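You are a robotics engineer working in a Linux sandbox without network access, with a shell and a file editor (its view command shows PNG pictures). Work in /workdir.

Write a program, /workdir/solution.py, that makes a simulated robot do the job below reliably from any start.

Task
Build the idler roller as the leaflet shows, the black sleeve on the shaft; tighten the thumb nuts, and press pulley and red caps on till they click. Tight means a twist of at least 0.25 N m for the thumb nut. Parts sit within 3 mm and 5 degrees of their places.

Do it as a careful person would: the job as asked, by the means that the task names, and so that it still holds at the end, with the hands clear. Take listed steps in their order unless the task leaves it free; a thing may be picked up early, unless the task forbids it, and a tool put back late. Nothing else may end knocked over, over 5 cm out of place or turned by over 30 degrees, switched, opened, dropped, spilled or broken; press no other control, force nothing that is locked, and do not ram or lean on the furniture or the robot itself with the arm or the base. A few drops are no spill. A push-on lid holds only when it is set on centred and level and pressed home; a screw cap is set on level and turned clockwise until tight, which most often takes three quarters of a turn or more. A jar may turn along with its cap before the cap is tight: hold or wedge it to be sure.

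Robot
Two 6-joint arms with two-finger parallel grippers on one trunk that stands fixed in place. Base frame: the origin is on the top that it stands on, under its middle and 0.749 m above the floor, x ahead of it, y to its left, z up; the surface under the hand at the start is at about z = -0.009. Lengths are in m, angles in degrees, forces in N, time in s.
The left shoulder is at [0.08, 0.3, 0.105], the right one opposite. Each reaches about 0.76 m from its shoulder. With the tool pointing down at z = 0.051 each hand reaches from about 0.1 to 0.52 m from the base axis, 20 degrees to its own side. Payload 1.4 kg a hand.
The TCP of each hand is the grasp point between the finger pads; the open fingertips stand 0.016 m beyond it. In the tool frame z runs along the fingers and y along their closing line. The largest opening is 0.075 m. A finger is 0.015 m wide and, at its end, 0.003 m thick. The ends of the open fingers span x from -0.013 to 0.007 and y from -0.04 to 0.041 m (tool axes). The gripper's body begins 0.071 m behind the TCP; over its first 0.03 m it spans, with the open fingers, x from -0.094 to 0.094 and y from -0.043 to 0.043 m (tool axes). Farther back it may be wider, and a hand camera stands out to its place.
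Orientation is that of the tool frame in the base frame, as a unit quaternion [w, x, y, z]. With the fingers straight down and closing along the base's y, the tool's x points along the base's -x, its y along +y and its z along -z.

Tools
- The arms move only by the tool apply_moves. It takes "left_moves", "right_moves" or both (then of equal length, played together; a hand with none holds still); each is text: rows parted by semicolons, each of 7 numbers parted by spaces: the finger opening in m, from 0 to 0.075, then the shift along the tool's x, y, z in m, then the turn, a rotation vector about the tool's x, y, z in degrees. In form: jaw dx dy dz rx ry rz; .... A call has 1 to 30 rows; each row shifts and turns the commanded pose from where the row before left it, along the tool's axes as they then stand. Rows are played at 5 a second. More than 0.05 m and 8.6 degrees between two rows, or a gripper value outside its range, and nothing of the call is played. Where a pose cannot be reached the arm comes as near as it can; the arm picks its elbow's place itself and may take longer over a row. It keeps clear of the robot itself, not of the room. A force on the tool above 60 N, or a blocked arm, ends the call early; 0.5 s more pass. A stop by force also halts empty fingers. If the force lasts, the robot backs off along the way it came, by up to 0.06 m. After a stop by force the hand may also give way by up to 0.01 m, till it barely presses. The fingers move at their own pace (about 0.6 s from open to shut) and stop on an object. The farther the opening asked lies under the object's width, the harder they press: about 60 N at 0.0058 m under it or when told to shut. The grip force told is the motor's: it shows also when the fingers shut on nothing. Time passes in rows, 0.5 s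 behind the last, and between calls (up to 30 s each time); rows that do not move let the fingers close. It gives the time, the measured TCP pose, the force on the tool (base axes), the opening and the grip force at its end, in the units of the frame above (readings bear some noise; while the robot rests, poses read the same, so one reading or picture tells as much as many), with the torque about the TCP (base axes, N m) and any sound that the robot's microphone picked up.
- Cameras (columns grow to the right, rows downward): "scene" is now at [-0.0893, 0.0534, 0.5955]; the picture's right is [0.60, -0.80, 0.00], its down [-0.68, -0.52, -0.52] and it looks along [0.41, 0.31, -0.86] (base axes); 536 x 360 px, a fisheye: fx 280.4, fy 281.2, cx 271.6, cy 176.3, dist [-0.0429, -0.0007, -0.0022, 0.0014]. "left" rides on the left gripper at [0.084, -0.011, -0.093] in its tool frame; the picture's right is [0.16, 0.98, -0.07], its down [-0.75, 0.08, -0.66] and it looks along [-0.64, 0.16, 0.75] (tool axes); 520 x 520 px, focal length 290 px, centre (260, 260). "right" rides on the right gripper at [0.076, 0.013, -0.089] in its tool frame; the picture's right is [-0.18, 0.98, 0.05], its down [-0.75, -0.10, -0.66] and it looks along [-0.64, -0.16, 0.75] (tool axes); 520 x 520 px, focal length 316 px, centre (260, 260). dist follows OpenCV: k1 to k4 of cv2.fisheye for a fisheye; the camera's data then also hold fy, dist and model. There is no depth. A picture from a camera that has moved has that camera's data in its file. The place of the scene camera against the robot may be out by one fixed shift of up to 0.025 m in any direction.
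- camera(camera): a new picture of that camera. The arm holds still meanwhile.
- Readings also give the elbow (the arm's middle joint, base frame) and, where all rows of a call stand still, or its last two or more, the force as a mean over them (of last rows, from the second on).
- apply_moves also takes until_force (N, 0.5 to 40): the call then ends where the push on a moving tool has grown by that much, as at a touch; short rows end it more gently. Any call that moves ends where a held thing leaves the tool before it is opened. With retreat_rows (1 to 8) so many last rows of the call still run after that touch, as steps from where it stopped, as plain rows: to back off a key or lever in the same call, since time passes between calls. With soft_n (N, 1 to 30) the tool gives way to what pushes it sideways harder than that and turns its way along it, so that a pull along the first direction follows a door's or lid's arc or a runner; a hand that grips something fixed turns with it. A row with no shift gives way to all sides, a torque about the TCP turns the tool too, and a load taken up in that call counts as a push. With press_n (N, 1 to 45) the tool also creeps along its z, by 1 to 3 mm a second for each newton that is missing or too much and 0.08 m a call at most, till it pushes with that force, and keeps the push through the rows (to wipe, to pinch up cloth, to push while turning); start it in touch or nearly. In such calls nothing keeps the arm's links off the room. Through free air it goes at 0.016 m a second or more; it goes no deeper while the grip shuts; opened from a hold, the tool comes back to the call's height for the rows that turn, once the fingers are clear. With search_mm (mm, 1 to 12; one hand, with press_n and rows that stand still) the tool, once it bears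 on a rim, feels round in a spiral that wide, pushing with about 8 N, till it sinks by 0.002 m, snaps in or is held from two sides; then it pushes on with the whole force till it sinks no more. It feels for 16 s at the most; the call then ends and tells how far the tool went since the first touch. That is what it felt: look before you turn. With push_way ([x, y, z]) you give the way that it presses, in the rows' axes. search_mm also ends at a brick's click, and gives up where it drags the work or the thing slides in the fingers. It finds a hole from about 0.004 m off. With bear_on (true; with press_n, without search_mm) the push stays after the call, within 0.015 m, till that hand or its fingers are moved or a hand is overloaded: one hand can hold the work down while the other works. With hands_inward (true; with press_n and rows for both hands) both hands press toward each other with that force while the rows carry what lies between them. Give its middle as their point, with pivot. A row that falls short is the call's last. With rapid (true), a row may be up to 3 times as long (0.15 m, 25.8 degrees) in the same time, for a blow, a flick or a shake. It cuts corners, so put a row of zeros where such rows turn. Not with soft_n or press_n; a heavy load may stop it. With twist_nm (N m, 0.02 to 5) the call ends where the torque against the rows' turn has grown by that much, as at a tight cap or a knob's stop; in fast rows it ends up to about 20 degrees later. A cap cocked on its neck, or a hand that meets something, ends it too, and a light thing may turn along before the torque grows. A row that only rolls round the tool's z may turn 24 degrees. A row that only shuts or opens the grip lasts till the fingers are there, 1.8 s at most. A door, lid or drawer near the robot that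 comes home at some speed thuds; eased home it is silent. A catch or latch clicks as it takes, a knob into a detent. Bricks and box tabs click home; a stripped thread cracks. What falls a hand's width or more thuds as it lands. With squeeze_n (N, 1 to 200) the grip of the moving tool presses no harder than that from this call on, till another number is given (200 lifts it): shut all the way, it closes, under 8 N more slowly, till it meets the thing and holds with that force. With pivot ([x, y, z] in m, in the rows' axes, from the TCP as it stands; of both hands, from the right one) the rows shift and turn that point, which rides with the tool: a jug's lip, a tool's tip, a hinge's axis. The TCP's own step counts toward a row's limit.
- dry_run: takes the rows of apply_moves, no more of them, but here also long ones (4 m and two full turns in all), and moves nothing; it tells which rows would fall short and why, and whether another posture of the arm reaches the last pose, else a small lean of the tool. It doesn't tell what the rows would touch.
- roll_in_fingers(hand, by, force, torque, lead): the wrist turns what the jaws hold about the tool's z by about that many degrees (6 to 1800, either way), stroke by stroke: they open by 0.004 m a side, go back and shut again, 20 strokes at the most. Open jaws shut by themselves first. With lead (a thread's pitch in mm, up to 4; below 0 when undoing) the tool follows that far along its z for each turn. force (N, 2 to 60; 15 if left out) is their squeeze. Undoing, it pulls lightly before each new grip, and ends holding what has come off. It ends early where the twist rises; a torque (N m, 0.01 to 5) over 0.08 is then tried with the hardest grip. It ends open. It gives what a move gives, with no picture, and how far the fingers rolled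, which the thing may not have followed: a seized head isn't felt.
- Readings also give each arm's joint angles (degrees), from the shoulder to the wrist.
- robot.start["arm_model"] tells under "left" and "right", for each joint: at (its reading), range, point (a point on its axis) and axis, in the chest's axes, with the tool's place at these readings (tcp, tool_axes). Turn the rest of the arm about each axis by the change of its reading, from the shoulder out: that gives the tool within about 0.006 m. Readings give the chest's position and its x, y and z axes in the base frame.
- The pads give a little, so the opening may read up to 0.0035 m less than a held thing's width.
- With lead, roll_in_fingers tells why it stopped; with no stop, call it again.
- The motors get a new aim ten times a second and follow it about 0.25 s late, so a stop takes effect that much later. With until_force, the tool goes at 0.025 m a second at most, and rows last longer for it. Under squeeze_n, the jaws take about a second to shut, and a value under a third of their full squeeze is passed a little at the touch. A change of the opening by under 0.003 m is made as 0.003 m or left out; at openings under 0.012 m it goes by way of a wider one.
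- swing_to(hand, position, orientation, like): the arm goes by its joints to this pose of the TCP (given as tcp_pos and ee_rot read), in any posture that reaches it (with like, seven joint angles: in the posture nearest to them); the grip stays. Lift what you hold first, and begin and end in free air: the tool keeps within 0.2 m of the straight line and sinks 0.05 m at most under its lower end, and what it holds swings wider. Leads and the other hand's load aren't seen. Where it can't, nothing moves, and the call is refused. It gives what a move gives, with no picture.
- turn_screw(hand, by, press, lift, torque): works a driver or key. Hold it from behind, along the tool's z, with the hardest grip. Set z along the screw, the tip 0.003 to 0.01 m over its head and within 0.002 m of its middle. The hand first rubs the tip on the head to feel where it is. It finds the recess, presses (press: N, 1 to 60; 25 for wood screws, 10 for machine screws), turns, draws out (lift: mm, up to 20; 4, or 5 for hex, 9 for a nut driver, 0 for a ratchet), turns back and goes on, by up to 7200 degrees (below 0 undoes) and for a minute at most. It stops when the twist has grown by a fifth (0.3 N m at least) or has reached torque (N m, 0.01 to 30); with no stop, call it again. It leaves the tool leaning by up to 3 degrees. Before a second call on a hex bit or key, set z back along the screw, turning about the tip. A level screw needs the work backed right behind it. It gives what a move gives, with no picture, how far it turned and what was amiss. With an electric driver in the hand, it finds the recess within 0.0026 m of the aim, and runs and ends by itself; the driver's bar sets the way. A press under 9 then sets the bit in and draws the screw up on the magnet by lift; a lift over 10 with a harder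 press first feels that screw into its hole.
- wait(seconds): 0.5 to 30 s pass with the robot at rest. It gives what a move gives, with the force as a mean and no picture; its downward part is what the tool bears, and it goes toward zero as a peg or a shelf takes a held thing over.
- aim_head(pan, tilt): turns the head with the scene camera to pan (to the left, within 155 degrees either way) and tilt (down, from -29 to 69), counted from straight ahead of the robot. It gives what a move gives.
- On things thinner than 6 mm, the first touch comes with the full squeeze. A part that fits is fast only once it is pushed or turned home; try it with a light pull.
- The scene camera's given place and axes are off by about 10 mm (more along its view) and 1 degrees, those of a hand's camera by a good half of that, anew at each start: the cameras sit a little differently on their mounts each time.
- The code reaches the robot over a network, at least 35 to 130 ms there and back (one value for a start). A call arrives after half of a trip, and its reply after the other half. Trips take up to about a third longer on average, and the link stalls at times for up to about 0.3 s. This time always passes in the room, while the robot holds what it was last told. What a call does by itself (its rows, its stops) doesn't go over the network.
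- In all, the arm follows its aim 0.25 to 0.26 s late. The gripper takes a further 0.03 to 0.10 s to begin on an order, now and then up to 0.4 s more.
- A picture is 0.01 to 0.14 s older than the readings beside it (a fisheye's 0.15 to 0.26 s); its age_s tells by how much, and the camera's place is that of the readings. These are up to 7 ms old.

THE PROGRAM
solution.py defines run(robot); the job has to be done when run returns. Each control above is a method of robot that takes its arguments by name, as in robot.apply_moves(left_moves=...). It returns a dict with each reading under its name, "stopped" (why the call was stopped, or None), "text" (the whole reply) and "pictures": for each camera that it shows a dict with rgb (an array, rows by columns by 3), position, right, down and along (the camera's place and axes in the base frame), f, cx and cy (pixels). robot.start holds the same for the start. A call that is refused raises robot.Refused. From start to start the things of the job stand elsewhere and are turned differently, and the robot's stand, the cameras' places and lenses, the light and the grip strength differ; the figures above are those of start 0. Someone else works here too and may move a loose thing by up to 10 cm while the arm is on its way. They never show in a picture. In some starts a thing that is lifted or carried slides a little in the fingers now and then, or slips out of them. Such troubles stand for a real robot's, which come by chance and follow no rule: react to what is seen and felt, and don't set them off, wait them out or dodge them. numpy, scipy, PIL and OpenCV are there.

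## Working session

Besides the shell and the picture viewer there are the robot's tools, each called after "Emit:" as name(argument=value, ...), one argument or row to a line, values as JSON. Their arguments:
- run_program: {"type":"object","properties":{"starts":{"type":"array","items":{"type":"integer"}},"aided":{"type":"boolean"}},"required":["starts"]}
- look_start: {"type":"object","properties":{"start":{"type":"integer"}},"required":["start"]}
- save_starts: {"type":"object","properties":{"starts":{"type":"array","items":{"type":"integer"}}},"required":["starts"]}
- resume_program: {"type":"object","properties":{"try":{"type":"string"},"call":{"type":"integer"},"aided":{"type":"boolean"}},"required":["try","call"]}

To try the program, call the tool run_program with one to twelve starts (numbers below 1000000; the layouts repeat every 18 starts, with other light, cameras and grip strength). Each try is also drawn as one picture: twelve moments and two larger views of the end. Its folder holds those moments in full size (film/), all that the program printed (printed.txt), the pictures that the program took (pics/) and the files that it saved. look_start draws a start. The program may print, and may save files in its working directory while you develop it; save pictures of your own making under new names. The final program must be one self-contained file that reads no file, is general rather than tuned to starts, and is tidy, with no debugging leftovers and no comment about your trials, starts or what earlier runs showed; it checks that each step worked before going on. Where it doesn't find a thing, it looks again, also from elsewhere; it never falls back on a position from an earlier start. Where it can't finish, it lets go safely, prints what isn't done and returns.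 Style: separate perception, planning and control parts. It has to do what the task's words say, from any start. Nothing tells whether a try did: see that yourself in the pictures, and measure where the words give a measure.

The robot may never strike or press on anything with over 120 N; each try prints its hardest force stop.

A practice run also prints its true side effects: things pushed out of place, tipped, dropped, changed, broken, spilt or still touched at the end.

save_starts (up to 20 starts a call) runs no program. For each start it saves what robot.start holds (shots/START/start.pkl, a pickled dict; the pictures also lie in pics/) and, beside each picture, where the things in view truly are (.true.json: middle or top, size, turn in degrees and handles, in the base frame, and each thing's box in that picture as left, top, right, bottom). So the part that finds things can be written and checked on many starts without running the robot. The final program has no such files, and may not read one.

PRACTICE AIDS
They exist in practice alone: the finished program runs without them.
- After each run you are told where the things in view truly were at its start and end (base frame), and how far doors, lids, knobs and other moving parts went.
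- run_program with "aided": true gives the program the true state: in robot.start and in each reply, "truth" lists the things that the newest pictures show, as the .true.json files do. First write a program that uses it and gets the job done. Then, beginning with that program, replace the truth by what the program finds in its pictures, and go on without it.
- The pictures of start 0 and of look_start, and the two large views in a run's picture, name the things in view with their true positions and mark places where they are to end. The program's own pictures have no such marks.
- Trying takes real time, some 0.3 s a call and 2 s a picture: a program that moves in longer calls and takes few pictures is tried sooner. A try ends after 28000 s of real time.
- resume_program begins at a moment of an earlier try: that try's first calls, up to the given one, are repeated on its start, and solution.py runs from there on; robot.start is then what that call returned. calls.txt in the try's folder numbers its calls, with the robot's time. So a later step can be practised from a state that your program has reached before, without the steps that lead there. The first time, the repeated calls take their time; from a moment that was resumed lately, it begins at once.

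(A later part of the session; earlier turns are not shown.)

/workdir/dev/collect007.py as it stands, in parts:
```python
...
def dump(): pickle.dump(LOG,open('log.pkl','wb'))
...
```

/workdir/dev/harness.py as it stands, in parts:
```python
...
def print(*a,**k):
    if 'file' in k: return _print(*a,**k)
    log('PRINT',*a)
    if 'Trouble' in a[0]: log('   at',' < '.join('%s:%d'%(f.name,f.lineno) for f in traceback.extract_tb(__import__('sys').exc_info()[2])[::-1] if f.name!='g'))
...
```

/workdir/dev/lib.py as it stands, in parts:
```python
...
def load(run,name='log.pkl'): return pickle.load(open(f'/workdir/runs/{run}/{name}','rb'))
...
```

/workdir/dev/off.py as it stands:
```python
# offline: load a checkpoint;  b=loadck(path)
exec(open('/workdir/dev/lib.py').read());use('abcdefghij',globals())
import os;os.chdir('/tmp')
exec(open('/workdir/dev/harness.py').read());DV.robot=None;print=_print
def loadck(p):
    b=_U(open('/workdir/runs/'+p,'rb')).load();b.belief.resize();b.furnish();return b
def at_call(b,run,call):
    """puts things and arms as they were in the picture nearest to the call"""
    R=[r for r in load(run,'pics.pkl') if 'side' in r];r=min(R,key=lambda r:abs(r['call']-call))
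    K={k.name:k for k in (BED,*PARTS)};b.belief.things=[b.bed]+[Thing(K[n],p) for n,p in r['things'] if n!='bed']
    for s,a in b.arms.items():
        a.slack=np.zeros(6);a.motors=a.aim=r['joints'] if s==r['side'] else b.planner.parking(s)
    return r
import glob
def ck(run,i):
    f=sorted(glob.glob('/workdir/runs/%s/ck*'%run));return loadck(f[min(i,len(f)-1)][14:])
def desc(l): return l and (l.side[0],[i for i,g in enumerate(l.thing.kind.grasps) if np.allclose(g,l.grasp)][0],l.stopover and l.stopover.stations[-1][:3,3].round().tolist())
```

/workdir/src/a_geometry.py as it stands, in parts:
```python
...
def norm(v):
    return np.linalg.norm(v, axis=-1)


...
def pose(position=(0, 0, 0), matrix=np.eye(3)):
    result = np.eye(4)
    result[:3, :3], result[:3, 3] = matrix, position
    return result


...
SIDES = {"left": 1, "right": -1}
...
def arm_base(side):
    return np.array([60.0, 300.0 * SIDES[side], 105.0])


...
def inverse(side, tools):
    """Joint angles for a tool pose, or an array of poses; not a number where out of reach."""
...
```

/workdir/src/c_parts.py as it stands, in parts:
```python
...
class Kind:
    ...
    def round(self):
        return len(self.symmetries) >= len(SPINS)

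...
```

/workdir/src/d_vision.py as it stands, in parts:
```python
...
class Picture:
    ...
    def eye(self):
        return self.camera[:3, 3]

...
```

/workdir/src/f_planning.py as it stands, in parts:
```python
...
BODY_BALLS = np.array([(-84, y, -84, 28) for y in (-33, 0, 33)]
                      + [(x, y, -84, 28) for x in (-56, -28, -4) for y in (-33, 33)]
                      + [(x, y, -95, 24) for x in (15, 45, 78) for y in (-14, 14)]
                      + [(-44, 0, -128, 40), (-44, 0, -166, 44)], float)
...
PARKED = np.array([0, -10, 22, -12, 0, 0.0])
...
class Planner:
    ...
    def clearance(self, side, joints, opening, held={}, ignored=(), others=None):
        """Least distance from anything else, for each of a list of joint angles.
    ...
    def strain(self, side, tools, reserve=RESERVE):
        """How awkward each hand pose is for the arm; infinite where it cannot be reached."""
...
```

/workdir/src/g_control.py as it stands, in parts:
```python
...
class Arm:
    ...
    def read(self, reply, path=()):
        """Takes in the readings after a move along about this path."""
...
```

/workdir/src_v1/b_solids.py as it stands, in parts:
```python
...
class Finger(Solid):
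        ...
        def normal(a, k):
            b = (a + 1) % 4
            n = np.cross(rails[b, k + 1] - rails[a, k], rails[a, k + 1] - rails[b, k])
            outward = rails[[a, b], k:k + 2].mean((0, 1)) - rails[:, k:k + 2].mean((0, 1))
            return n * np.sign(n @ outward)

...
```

```bash
cd /workdir && cat > /tmp/d1.py <<'EOF'
exec(open('/workdir/dev/off.py').read())
import collections
D=[x for f in glob.glob('/workdir/runs/053_*/dry.pkl') for x in pickle.load(open(f,'rb'))]
C=collections.Counter();good=[];bad=[]
for side,P,t in D:
    m=re.search(r'row (\d+): ([^;)]*)',t)
    if not m: C[side,'ok']+=1;good+=[(side,p) for p in P[7:]];continue
    k=int(m[1]);C[side,k>7,m[2][-25:]]+=1
    if 'body' in m[2]:
        good+=[(side,p) for p in P[7:k]]
        if k>7: bad.append((side,P[k],P[k-1]))
print(C);print([t for _,_,t in D if 'body' in t][0][:600])
pickle.dump((good,bad),open('/tmp/gb.pkl','wb'))
for side,p,q in bad[::6]: print(side[0],p[:3,3].round(),p[:3,0].round(2),p[:3,2].round(2))
EOF
python /tmp/d1.py
```

```text
Counter({('right', True, "uld meet the robot's body"): 254, ('left', True, "uld meet the robot's body"): 207, ('left', 'ok'): 73, ('right', False, "uld meet the robot's body"): 58, ('left', False, "uld meet the robot's body"): 45, ('right', 'ok'): 38, ('left', True, ' would meet the other arm'): 24, ('left', False, ' would meet the other arm'): 1})
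left hand would fall short: row 21, 22, 23, 24, 25, 26 (row 21: the arm would meet the robot's body; short by 0.006 m and 0.0 degrees; no clear posture reaches the last pose from here; it does with the tool turned by [-29.0, 2.0, -6.0] degrees about the base axes)
l [ 143. -132.   30.] [0.05 1.   0.04] [ 0.21  0.03 -0.98]
l [  96. -180.   19.] [ 0.13  0.93 -0.35] [-0.66 -0.18 -0.73]
l [ 123. -196.   13.] [-0.97  0.15 -0.21] [ 0.18 -0.17 -0.97]
l [ 134. -154.   36.] [ 0.99 -0.09  0.15] [ 0.15 -0.02 -0.99]
l [ 122. -151.   20.] [ 0.95 -0.16  0.25] [ 0.22 -0.19 -0.96]
l [112. -98.  30.] [-0.82  0.49 -0.29] [-0.05 -0.56 -0.82]
l [ 103. -170.   23.] [-0.46  0.88 -0.11] [-0.6  -0.4  -0.69]
l [ 143. -160.   21.] [0.92 0.36 0.14] [ 0.37 -0.7  -0.61]
r [ 140. -149.   25.] [-0.17 -0.98 -0.02] [ 0.51 -0.07 -0.86]
r [ 101. -203.   29.] [-0.95 -0.3   0.01] [-0.08  0.25 -0.96]
r [ 128. -187.   22.] [ 0.55 -0.8   0.22] [-0.19 -0.38 -0.91]
r [ 139. -178.   15.] [-0.41  0.88  0.25] [-0.19  0.18 -0.96]
r [ 131. -186.   21.] [-0.5   0.83 -0.25] [-0.16 -0.38 -0.91]
r [ 142. -194.   16.] [ 0.09 -0.97  0.21] [ 0.06 -0.21 -0.98]
r [ 127. -138.   20.] [-0.79  0.57 -0.22] [ 0.34  0.1  -0.93]
r [ 101. -142.   35.] [ 1.   -0.03  0.07] [ 0.07 -0.01 -1.  ]
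l [ 100. -193.   29.] [ 0.85  0.47 -0.22] [ 0.05 -0.49 -0.87]
l [ 160. -145.   20.] [ 0.37  0.92 -0.13] [ 0.28 -0.24 -0.93]
l [ 142. -193.   26.] [ 0.36  0.79 -0.5 ] [-0.03 -0.53 -0.85]
l [  88. -148.   25.] [-0.58  0.8  -0.15] [-0.13 -0.28 -0.95]
l [ 186. -155.   17.] [-0.77 -0.3  -0.56] [ 0.62 -0.17 -0.76]
l [  83. -158.   21.] [ 0.55  0.77 -0.31] [-0.33 -0.14 -0.93]
l [ 152. -141.   16.] [ 0.95 -0.25  0.21] [ 0.23  0.05 -0.97]
r [  86. -149.   24.] [ 0.67 -0.74  0.02] [ 0.04  0.01 -1.  ]
r [ 107. -153.   25.] [-0.88  0.4   0.24] [-0.21  0.12 -0.97]
r [ 139. -182.   13.] [ 0.24 -0.97  0.06] [ 0.03 -0.06 -1.  ]
r [ 112. -207.   13.] [-0.42 -0.89  0.17] [-0.73  0.22 -0.64]
r [ 111. -136.   18.] [0.99 0.15 0.04] [ 0.07 -0.16 -0.98]
r [ 116. -126.   17.] [-0.51  0.83  0.23] [-0.15  0.18 -0.97]
r [ 122. -160.   24.] [-0.47  0.88  0.1 ] [-0.17  0.03 -0.98]
r [ 134. -165.   11.] [ 0.65 -0.75 -0.11] [-0.08  0.08 -0.99]
r [ 138. -171.   26.] [-0.81  0.37  0.45] [-0.01  0.75 -0.66]
r [ 185. -139.   51.] [ 0.95 -0.24  0.18] [ 0.27  0.42 -0.87]
l [  97. -162.   28.] [ 0.93 -0.02 -0.37] [-0.33 -0.53 -0.78]
l [ 137. -177.   15.] [-0.24  0.87 -0.43] [ 0.06 -0.43 -0.9 ]
l [ 145. -178.   25.] [ 0.27  0.92 -0.28] [ 0.02 -0.3  -0.95]
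l [  88. -164.   30.] [-0.94 -0.35 -0.03] [-0.01  0.09 -1.  ]
l [  96. -174.   17.] [ 0.8   0.43 -0.42] [-0.18 -0.49 -0.85]
l [  97. -177.   35.] [-0.94 -0.24  0.24] [-0.17 -0.25 -0.95]
r [ 144. -193.   17.] [ 0.51 -0.85 -0.15] [-0.14  0.09 -0.99]
r [ 142. -216.   26.] [-0.84  0.44  0.32] [-0.17  0.35 -0.92]
r [ 221. -175.   24.] [ 0.91 -0.34  0.24] [ 0.35  0.3  -0.89]
r [ 145. -178.   31.] [ 0.38 -0.89  0.25] [ 0.25 -0.16 -0.95]
r [  82. -152.   21.] [-0.95 -0.32 -0.02] [ 0.02 -0.01 -1.  ]
r [ 126. -111.   24.] [-0.27 -0.85 -0.45] [-0.12  0.5  -0.86]
r [ 128. -169.   35.] [ 0.53 -0.84 -0.08] [-0.04  0.07 -1.  ]
r [ 110. -155.   23.] [-0.61 -0.77  0.2 ] [-0.57  0.24 -0.79]
l [ 98. -98.  23.] [0.9  0.42 0.14] [ 0.09  0.13 -0.99]
l [  89. -148.   16.] [-1.   -0.02  0.04] [-0.04 -0.06 -1.  ]
l [ 126. -179.   19.] [-0.95  0.31 -0.01] [ 0.01 -0.02 -1.  ]
l [  95. -156.   27.] [-0.99 -0.1  -0.08] [ 0.08 -0.04 -1.  ]
l [  79. -152.   22.] [-0.72  0.31  0.62] [-0.69 -0.23 -0.69]
l [  97. -145.   26.] [ 0.91 -0.37  0.19] [ 0.19 -0.02 -0.98]
l [ 100. -160.   22.] [-0.46  0.89  0.05] [-0.53 -0.23 -0.81]
r [ 143. -135.   15.] [-0.48 -0.82 -0.31] [ 0.22  0.23 -0.95]
r [  98. -191.   25.] [-0.9  -0.24  0.35] [-0.38  0.1  -0.92]
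r [ 104. -150.   19.] [ 0.86 -0.51  0.  ] [-0.01 -0.03 -1.  ]
r [ 154. -122.   28.] [ 0.58 -0.71  0.41] [ 0.55 -0.04 -0.83]
r [ 128. -176.   23.] [ 0.82 -0.57  0.09] [-0.12 -0.32 -0.94]
r [ 120. -171.   29.] [-0.62  0.44  0.65] [-0.65  0.18 -0.74]
r [ 134. -190.   23.] [-0.59  0.74  0.31] [-0.29  0.16 -0.94]
r [  85. -152.   39.] [ 0.01 -1.    0.06] [-0.02 -0.06 -1.  ]
l [  73. -146.   15.] [-0.92  0.28  0.26] [-0.3  -0.11 -0.95]
l [  85. -178.   36.] [ 0.62  0.79 -0.01] [ 0.41 -0.33 -0.85]
l [ 108. -126.   33.] [ 0.1   0.92 -0.38] [ 0.51 -0.38 -0.78]
l [ 108. -182.   38.] [ 0.57  0.82 -0.06] [ 0.46 -0.37 -0.81]
l [ 121. -163.   36.] [-0.82  0.39 -0.41] [ 0.39 -0.14 -0.91]
l [  78. -145.   15.] [-0.99 -0.06  0.09] [-0.08 -0.11 -0.99]
l [  93. -151.   24.] [-0.85  0.49  0.19] [-0.25 -0.06 -0.97]
r [ 121. -145.   21.] [-0.5   0.86  0.06] [-0.02  0.06 -1.  ]
r [  61. -148.   32.] [-0.93 -0.37  0.  ] [ 0.03 -0.08 -1.  ]
r [ 113. -220.   30.] [-0.8   0.18  0.58] [-0.4   0.56 -0.73]
r [ 117. -161.   18.] [-0.99  0.1  -0.01] [ 0.03  0.2  -0.98]
r [  92. -141.   35.] [0.91 0.4  0.08] [ 0.15 -0.14 -0.98]
r [ 118. -117.   31.] [ 0.5  -0.46 -0.73] [-0.11  0.81 -0.58]
r [ 105. -151.   33.] [ 0.08 -1.   -0.  ] [-0.03  0.   -1.  ]
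r [  69. -153.   31.] [ 0.14 -0.87 -0.48] [-0.54  0.34 -0.77]
```

```bash
cd /workdir && cat > /tmp/d2.py <<'EOF'
exec(open('/workdir/dev/off.py').read())
from scipy.optimize import least_squares
good,bad=pickle.load(open('/tmp/gb.pkl','rb'))
E=np.array([(p+q)/2 for _,p,q in bad]);G=np.array([p for _,p in good]);side=np.array([s for s,_,_ in bad])
def W(T,B): return np.einsum('nij,kj->nki',T[:,:3,:3],B[:,:3])+T[:,None,:3,3]
def box(P,c,h): d=abs(P-c)-h;return norm(np.maximum(d,0))+np.minimum(d.max(-1),0)
def model(v,T,nb):
    B=v[13:].reshape(-1,4) if nb else np.vstack([BODY_BALLS+[0,0,0,v[13]],[0,0,0,v[14]],[-15,0,-40,v[15]]])
    P=W(T,B);d=np.stack([box(P,np.array([v[0],-300,0]),abs(v[1:4])),box(np.stack([norm(P[...,:2]-[v[4],-300]),P[...,2]],-1),0,abs(v[5:7])),box(P,np.array([v[7],0,0]),abs(v[8:11])),norm(P[...,:2]-[v[11],0])-v[12]])-B[:,3]
    return d
R=np.random.default_rng(0)
for nb in (0,3,4,5):
    res=[]
    for k in range(6):
        v0=np.r_[60,36,100,20,60,50,120,0,30,300,40,0,40,[0,25,35] if not nb else np.array([[0,0,-10,30],[-30,0,-80,55],[70,0,-90,30],[-44,0,-150,45],[-10,0,-40,40]][:nb]).ravel()];v0=v0+R.normal(0,8,len(v0))
        r=least_squares(lambda v:np.r_[model(v,E,nb).min((0,2)),.02*(v-v0)],v0,loss='soft_l1',f_scale=3,max_nfev=60);res.append((r.cost,r.x))
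    c,v=min(res,key=lambda r:r[0]);d=model(v,E,nb);e=d.min((0,2))
    print(nb,round(c),np.percentile(e,[1,5,25,50,75,95,99]).round(1),np.bincount(d.min(2).argmin(0)),np.bincount(d.min(0).argmin(1)));print(v[:13].round(),v[13:].round())
EOF
python /tmp/d2.py
```

```text
0 1302 [-8.9 -2.8 -1.7 -0.3  1.7  5.1  9.3] [229  11 221] [13 12  9 21 15 54 33 55 46  6  3  2  7  6 10 26  1 79 63]
[130.   7. 171. 129. 107.  59.  94.  88.  -7. 295. 123. -11.  35.] [-32.  -4.  -5.]
3 5149 [-23.1 -13.   -4.6   0.1   4.4  11.   14.3] [333  69  43  16] [110 289  62]
[ 80.  26. 120.  49.  67.  66. 147.  27.  53. 294.  19.  11.  50.] [   0.  -36.   -0.   -1.  -32.    3.  -72.   58.   83.   19. -104.   11.]
4 4237 [-15.2 -11.4  -3.8   0.1   3.7   9.6  14.2] [217  91 140  13] [ 46 330  46  39]
[127.  40. 197.  83.  62. 127. 170.  64.  60. 297.  82.  15. 101.] [ -42.  -17.  -73.  -12.   -9.  -10.  -33.  -25.   82.   22. -106.  -45.  -35.   73.  -93.  -40.]
5 3711 [-13.2  -9.1  -3.1  -0.2   3.3  10.6  14.4] [251  90 108  12] [143  84  36  33 165]
[104.  55. 189.  73.  61. 119. 172.  87.  23. 299. 112.  76.  60.] [ -11.   11.  -15.  -32.  -48.  -33.  -77.  -11.   78.   20. -117.  -39.  -44.   40. -102.  -13.   -4.   -6.  -41.  -18.]
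```

```bash
cd /workdir && cat > /tmp/d2.py <<'EOF'
exec(open('/workdir/dev/off.py').read())
from scipy.optimize import least_squares
good,bad=pickle.load(open('/tmp/gb.pkl','rb'))
b=ck('050_start70',0);P=b.planner;B=b.belief;B.things=[];P.furniture=[];B.values['table'][0]=-50
for s in SIDES:
    B.values[s,'offsets']*=0;B.values[s,'wobble']*=0;B.values[s,'base']=pose(arm_base(s));B.values[s,'hand']=np.eye(4)
def okay(s,T): return np.isfinite(P.strain(s,T)) and P.clearance(s,[inverse(s,T)],40,others=[PARKED+[-SIDES[s]*60,0,0,0,0,0]])[0]>0
bad=[x for x in bad if okay(x[0],x[1])];good=[x for x in good[::5] if okay(*x)]
print(len(bad),sum(s=='left' for s,_,_ in bad),len(good))
E=np.array([(p+q)/2 for _,p,q in bad]);G=np.array([p for _,p in good]);D=np.array([q-p for _,p,q in bad])
def W(T,B): return np.einsum('nij,kj->nki',T[:,:3,:3],B[:,:3])+T[:,None,:3,3]
def model(v,T,nb):
    H=v[:4*nb].reshape(-1,4);S=v[4*nb:].reshape(-1,4)
    return norm(W(T,H)[:,:,None]-S[:,:3])-H[:,3,None]-S[:,3]
R=np.random.default_rng(0)
for nb,ns in ((1,1),(2,1),(3,1),(2,2),(3,2),(4,2)):
    res=[]
    for k in range(8):
        v0=np.r_[np.array([[0,0,-10,30],[-30,0,-80,55],[70,0,-90,30],[-44,0,-150,45]][:nb]).ravel(),np.array([[60,-260,20,70],[60,-300,80,60]][:ns]).ravel()];v0=v0+R.normal(0,10,len(v0))
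        r=least_squares(lambda v:np.r_[model(v,E,nb).min((1,2)),np.minimum(model(v,G,nb).min((1,2)),0),np.minimum(model(v,E+6*D,nb).min((1,2))-10,0),.02*(v-v0)],v0,loss='soft_l1',f_scale=3,max_nfev=60);res.append((r.cost,r.x))
    c,v=min(res,key=lambda r:r[0]);d=model(v,E,nb);e=d.min((1,2))
    print(nb,ns,round(c),np.percentile(e,[1,5,25,50,75,95,99]).round(1),np.bincount(d.min(2).argmin(1)),np.bincount(d.min(1).argmin(1)),v.reshape(-1,4).round().tolist())
EOF
python /tmp/d2.py
```

```text
108 50 891
1 1 1536 [-20.3 -10.7  -1.5   1.5   5.4  12.5  16.4] [108] [108] [[-21.0, -1.0, -54.0, 76.0], [26.0, -263.0, -37.0, 108.0]]
2 1 962 [-18.   -7.4  -1.4   0.6   2.9   9.1  21. ] [37 71] [108] [[-1.0, -35.0, 7.0, 8.0], [-19.0, 1.0, -68.0, 65.0], [65.0, -224.0, 41.0, 39.0]]
3 1 962 [-18.   -7.4  -1.4   0.6   2.9   9.1  21. ] [37 71] [108] [[-1.0, -35.0, 7.0, -0.0], [-19.0, 1.0, -68.0, 57.0], [86.0, 15.0, -84.0, 21.0], [65.0, -224.0, 41.0, 47.0]]
2 2 962 [-18.   -7.4  -1.4   0.6   2.9   9.1  21. ] [37 71] [108] [[-1.0, -35.0, 7.0, 6.0], [-19.0, 1.0, -68.0, 63.0], [65.0, -224.0, 41.0, 41.0], [52.0, -310.0, 81.0, 54.0]]
3 2 962 [-18.   -7.4  -1.4   0.6   2.9   9.1  21. ] [37 71] [108] [[-1.0, -35.0, 7.0, 8.0], [-19.0, 1.0, -68.0, 65.0], [67.0, 8.0, -81.0, 29.0], [65.0, -224.0, 41.0, 40.0], [70.0, -311.0, 72.0, 72.0]]
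4 2 914 [-18.3  -7.   -1.5   0.6   2.7   5.9  20.6] [37 71] [104   4] [[-2.0, -35.0, 5.0, 8.0], [-18.0, 2.0, -67.0, 63.0], [73.0, 24.0, -89.0, 18.0], [-44.0, -5.0, -153.0, 33.0], [70.0, -220.0, 43.0, 35.0], [6.0, -243.0, 51.0, 72.0]]
```

```bash
cd /workdir && python - <<'EOF'
s=open('/tmp/d2.py').read()
s=s.replace("H=v[:4*nb].reshape(-1,4);","H=v[:4*nb].reshape(-1,4);H=np.vstack([H,H*[1,-1,1,1]]);").replace("[[0,0,-10,30],[-30,0,-80,55],[70,0,-90,30],[-44,0,-150,45]]","[[0,35,0,15],[-20,0,-68,55],[-50,35,-70,30],[-15,45,-35,20]]").replace("[[60,-260,20,70],[60,-300,80,60]]","[[60,-224,40,45],[60,-300,80,60]]").replace("((1,1),(2,1),(3,1),(2,2),(3,2),(4,2))","((2,1),(3,1),(4,1),(3,2),(4,2))")
open('/tmp/d2.py','w').write(s)
EOF
python /tmp/d2.py
```

```text
108 50 891
2 1 464 [-6.4 -5.6 -1.5 -0.   2.3  5.2 15.6] [ 9 27 35 37] [108] [[-0.0, 34.0, 9.0, 20.0], [-17.0, 28.0, -49.0, 47.0], [61.0, -229.0, 45.0, 32.0]]
3 1 223 [-4.6 -3.5 -1.2  0.3  1.6  3.2  4.5] [13  9 14 38 29  5] [108] [[-2.0, 35.0, 4.0, 37.0], [-5.0, 43.0, -51.0, 44.0], [-57.0, 38.0, -50.0, 46.0], [61.0, -231.0, 48.0, 19.0]]
4 1 220 [-4.7 -3.4 -1.2 -0.   1.6  3.9  4.5] [10  2 13 11 35  0  5 32] [108] [[-1.0, 35.0, 8.0, 15.0], [-23.0, 16.0, -74.0, 48.0], [-57.0, 39.0, -47.0, 24.0], [-5.0, 43.0, -46.0, 22.0], [60.0, -231.0, 47.0, 40.0]]
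3 2 207 [-4.1 -3.4 -1.3  0.3  1.6  3.3  4.1] [13  9 14 38 29  5] [95 13] [[-2.0, 35.0, 3.0, 12.0], [-5.0, 43.0, -51.0, 19.0], [-56.0, 39.0, -48.0, 20.0], [65.0, -227.0, 49.0, 38.0], [50.0, -243.0, 49.0, 54.0]]
4 2 164 [-4.1 -3.  -1.   0.1  1.5  3.   4.8] [ 4 14 13  5 29 19  6 18] [108] [[-1.0, 35.0, 10.0, 15.0], [-6.0, 34.0, -15.0, 22.0], [-56.0, 39.0, -49.0, 27.0], [1.0, 52.0, -52.0, 16.0], [62.0, -230.0, 47.0, 37.0], [59.0, -297.0, 77.0, 56.0]]
```

```bash
cd /workdir && cat dev/tw2.py; python dev/tw2.py 050 3 | cut -c1-200
```

```text
# tw2.py RUNPREFIX [n]: last strokes of each nut: moments, nut's true turn / hand's turn, bed's turn
exec(open('/workdir/dev/off.py').read())
import re
N=int(sys.argv[2]) if len(sys.argv)>2 else 3
for d in sorted(glob.glob('/workdir/runs/'+sys.argv[1]+'*')):
    run=d[14:];L=open(d+'/log.txt',errors='ignore').read().split('\n');M={m['call']:m for m in load(run,'moves.pkl')};R=load(run,'pics.pkl');stops=set();S=[]
    def yaw(c,way,tool,name):
        for r in (R if way>0 else R[::-1]):
            if (r['call']-c)*way>0:
                t=[t for t in r['truth'] if t['name']==name and (name!='thumb nut' or norm(np.array(t['centre'][:2])*1000-tool[:2,3])<38)]
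                if t: return t[0]['yaw']
        return 0
    for l in L:
        if not l[:4].strip().isdigit(): continue
        c=int(l[:4])
        if 'torque grew' in l: stops.add(c)
        if ' grip ' in l or ' lower ' in l: c0=c
        if '  twist ' in l: S.append((c0,c))
        if 'RESULT' in l and S:
            o=run[9:]+' %d'%len(S)
            for a,c in S[-N:]:
                T=M[c]['tool'];db=(yaw(a,-1,T,'bearing bed')-yaw(c,1,T,'bearing bed')+90)%180-90
                o+=' | '+' '.join('%d%s'%(100*M[k]['moment'][2],'*'*(k in stops)) for k in range(a+1,c+1) if k in M)+' (%d/%d%s)'%((yaw(a,-1,T,'thumb nut')-yaw(c,1,T,'thumb nut')-db+20)%360-20,abs(M[c]['joints'][5]-M[a]['joints'][5]),' b%d'%db if abs(db)>1 else '')
            print(o);S=[]
55 12 | 5 11 (220/206) | 5 50 (200/205) | 43 (9/99)
55 12 | 0 12 (225/202) | 5 46 (179/200) | 33 56 (4/197)
55 14 | 24 35 (4/202) | 21 39 (1/202) | 15 36 (1/202)
55 13 | 7 31 (161/200) | -20* (0/30) | 15 37 (3/196)
59 12 | 6 5 (224/209) | -7* (12/14) | -8* (18/17)
59 14 | 2 7 (225/209) | -7* (15/16) | -6* (12/13)
59 8 | 7 1 (221/207) | -8* (57/56) | -8* (10/11)
59 10 | 8 7 (222/203) | -4* (97/91) | -4* (25/26)
61 15 | 6 8 (225/210) | -4* (16/16) | -7* (44/42)
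61 15 | 3 6 (222/207) | -5* (17/17) | -4* (15/15)
61 13 | 1 5 (222/208) | -2* (38/39) | -4* (14/16)
61 15 | 7 11 (223/206) | -24* (13/15) | -24* (17/18)
66 35 | 24 (79/72) | 88 (50/67) | -37* (0/7)
67 17 | 34 31 (1/207) | 30 38 (2/208) | 23 38 (1/209)
67 14 | 5 9 (227/211) | 62 (59/101) | 61 (0/101)
67 14 | 6 5 (226/210) | 22 46 (59/205) | 26 46 (1/205)
67 14 | 4 6 (223/205) | 56 (61/98) | 54 (1/101)
68 12 | 7 6 (228/207) | 5 -14* (171/174) | -28* (8/79)
68 14 | 27 48 (18/200 b21) | 39 (0/97) | 36 (1/97)
68 12 | 9 0 (221/207) | 7 -21* (181/168) | -15* (0/29)
68 12 | 8 5 (225/204) | 6 -14* (176/172) | 49 (3/99)
69 11 | 8 2 (222/209) | -3* (11/12) | -7* (7/9)
69 11 | 5 6 (223/207) | -4* (15/17) | -4* (48/46)
69 12 | 5 6 (223/207) | -5* (12/13) | -5* (44/43)
69 10 | 5 5 (225/205) | -5* (18/17) | 11 -11* (141/128)
70 12 | 4 5 (225/210) | -9* (3/3) | -8* (16/17)
70 12 | 7 2 (224/209) | 7 -47* (206/192) | -48* (3/4)
70 22 | 3 (87/83) | -9* (16/16) | -4* (35/36)
71 13 | 8 2 (224/208) | 3 50 (220/208) | 57 (6/100)
71 13 | 4 11 (227/208) | 5 -15* (187/177) | 56 (2/99)
71 13 | 3 4 (226/209) | 5 -16* (189/180) | 57 (3/100)
71 13 | 7 2 (221/205) | 6 -21* (187/188) | 24 47 (6/203)
```

```bash
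cd /workdir && sed -n 1,22p src/d_vision.py; grep -n "^def \|^class " src/d_vision.py; sed -n '/^def plausible/,/^def /p' src/d_vision.py
```

```text
# ======================================================================================
# Perception: pictures and the fitting of shapes to their edges
# ======================================================================================

# Bounds of log(red / green) and log(blue / green) in a white-balanced picture.
COLOURS = {
    "green": (-9, -0.18, -0.6, 0.04),
    "blue": (-9, -0.12, 0.18, 9),
    "red": (0.5, 9, -0.7, 0.4),
    "bronze": (0.15, 0.8, -9, -0.22),
    "yellow": (0.05, 0.55, -9, -0.35),
    "grey": (-0.2, 0.3, -0.35, 0.2),
}


def camera_frame(data):
    u, _, v = np.linalg.svd(np.array([data["right"], data["down"], data["along"]]).T)
    return pose(np.array(data["position"]) * 1000, u @ v)


class Picture:
    """A pinhole picture, its camera's pose, and the (shape, pose) pairs that block its view."""
16:def camera_frame(data):
21:class Picture:
119:def shrunk(image, shrink):
123:def doubled(normals):
128:def spread(shift, tilt, axes=np.eye(3)):
135:def difference(a, b):
139:def moved(frame, change):
143:def lever(frame, about):
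151:class Fit:
158:def match_edges(offsets, strengths, width):
166:def refine(picture, shape, start, prior, covariance, blockers=(), widths=(3, 2, 1.3, 0.9, 0.7)):
194:def slide(picture, kind, frame, reach, shrink, index=None):
219:def track(picture, kind, prior, covariance, reach, blockers=()):
236:def surroundings(picture, shape, frame, distance=4.0):
249:def looks_like(picture, kind, frame, blockers=()):
256:def plausible(picture, kind, fit, blockers=(), leniency=1.0):
261:def stands_out(picture, kind, frame):
281:def detect(picture, kind, floor, rests, where=lambda point: True, blockers=(), height_doubt=5, least_support=None):
346:def overlap(kind, frame, other, other_frame, slack=3.0):
352:def find_tray(pictures, parts, table):
379:def fit_mount(side, shots):
411:def head_picture(data):
431:def find_leaflet(picture, bed):
def plausible(picture, kind, fit, blockers=(), leniency=1.0):
    return (fit.support > leniency * kind.support and fit.shown > (0.05 if kind in (BED, SHAFT) else 0.15)
            and (kind.colour == "grey" or looks_like(picture, kind, fit.pose, blockers)))


def stands_out(picture, kind, frame):
```

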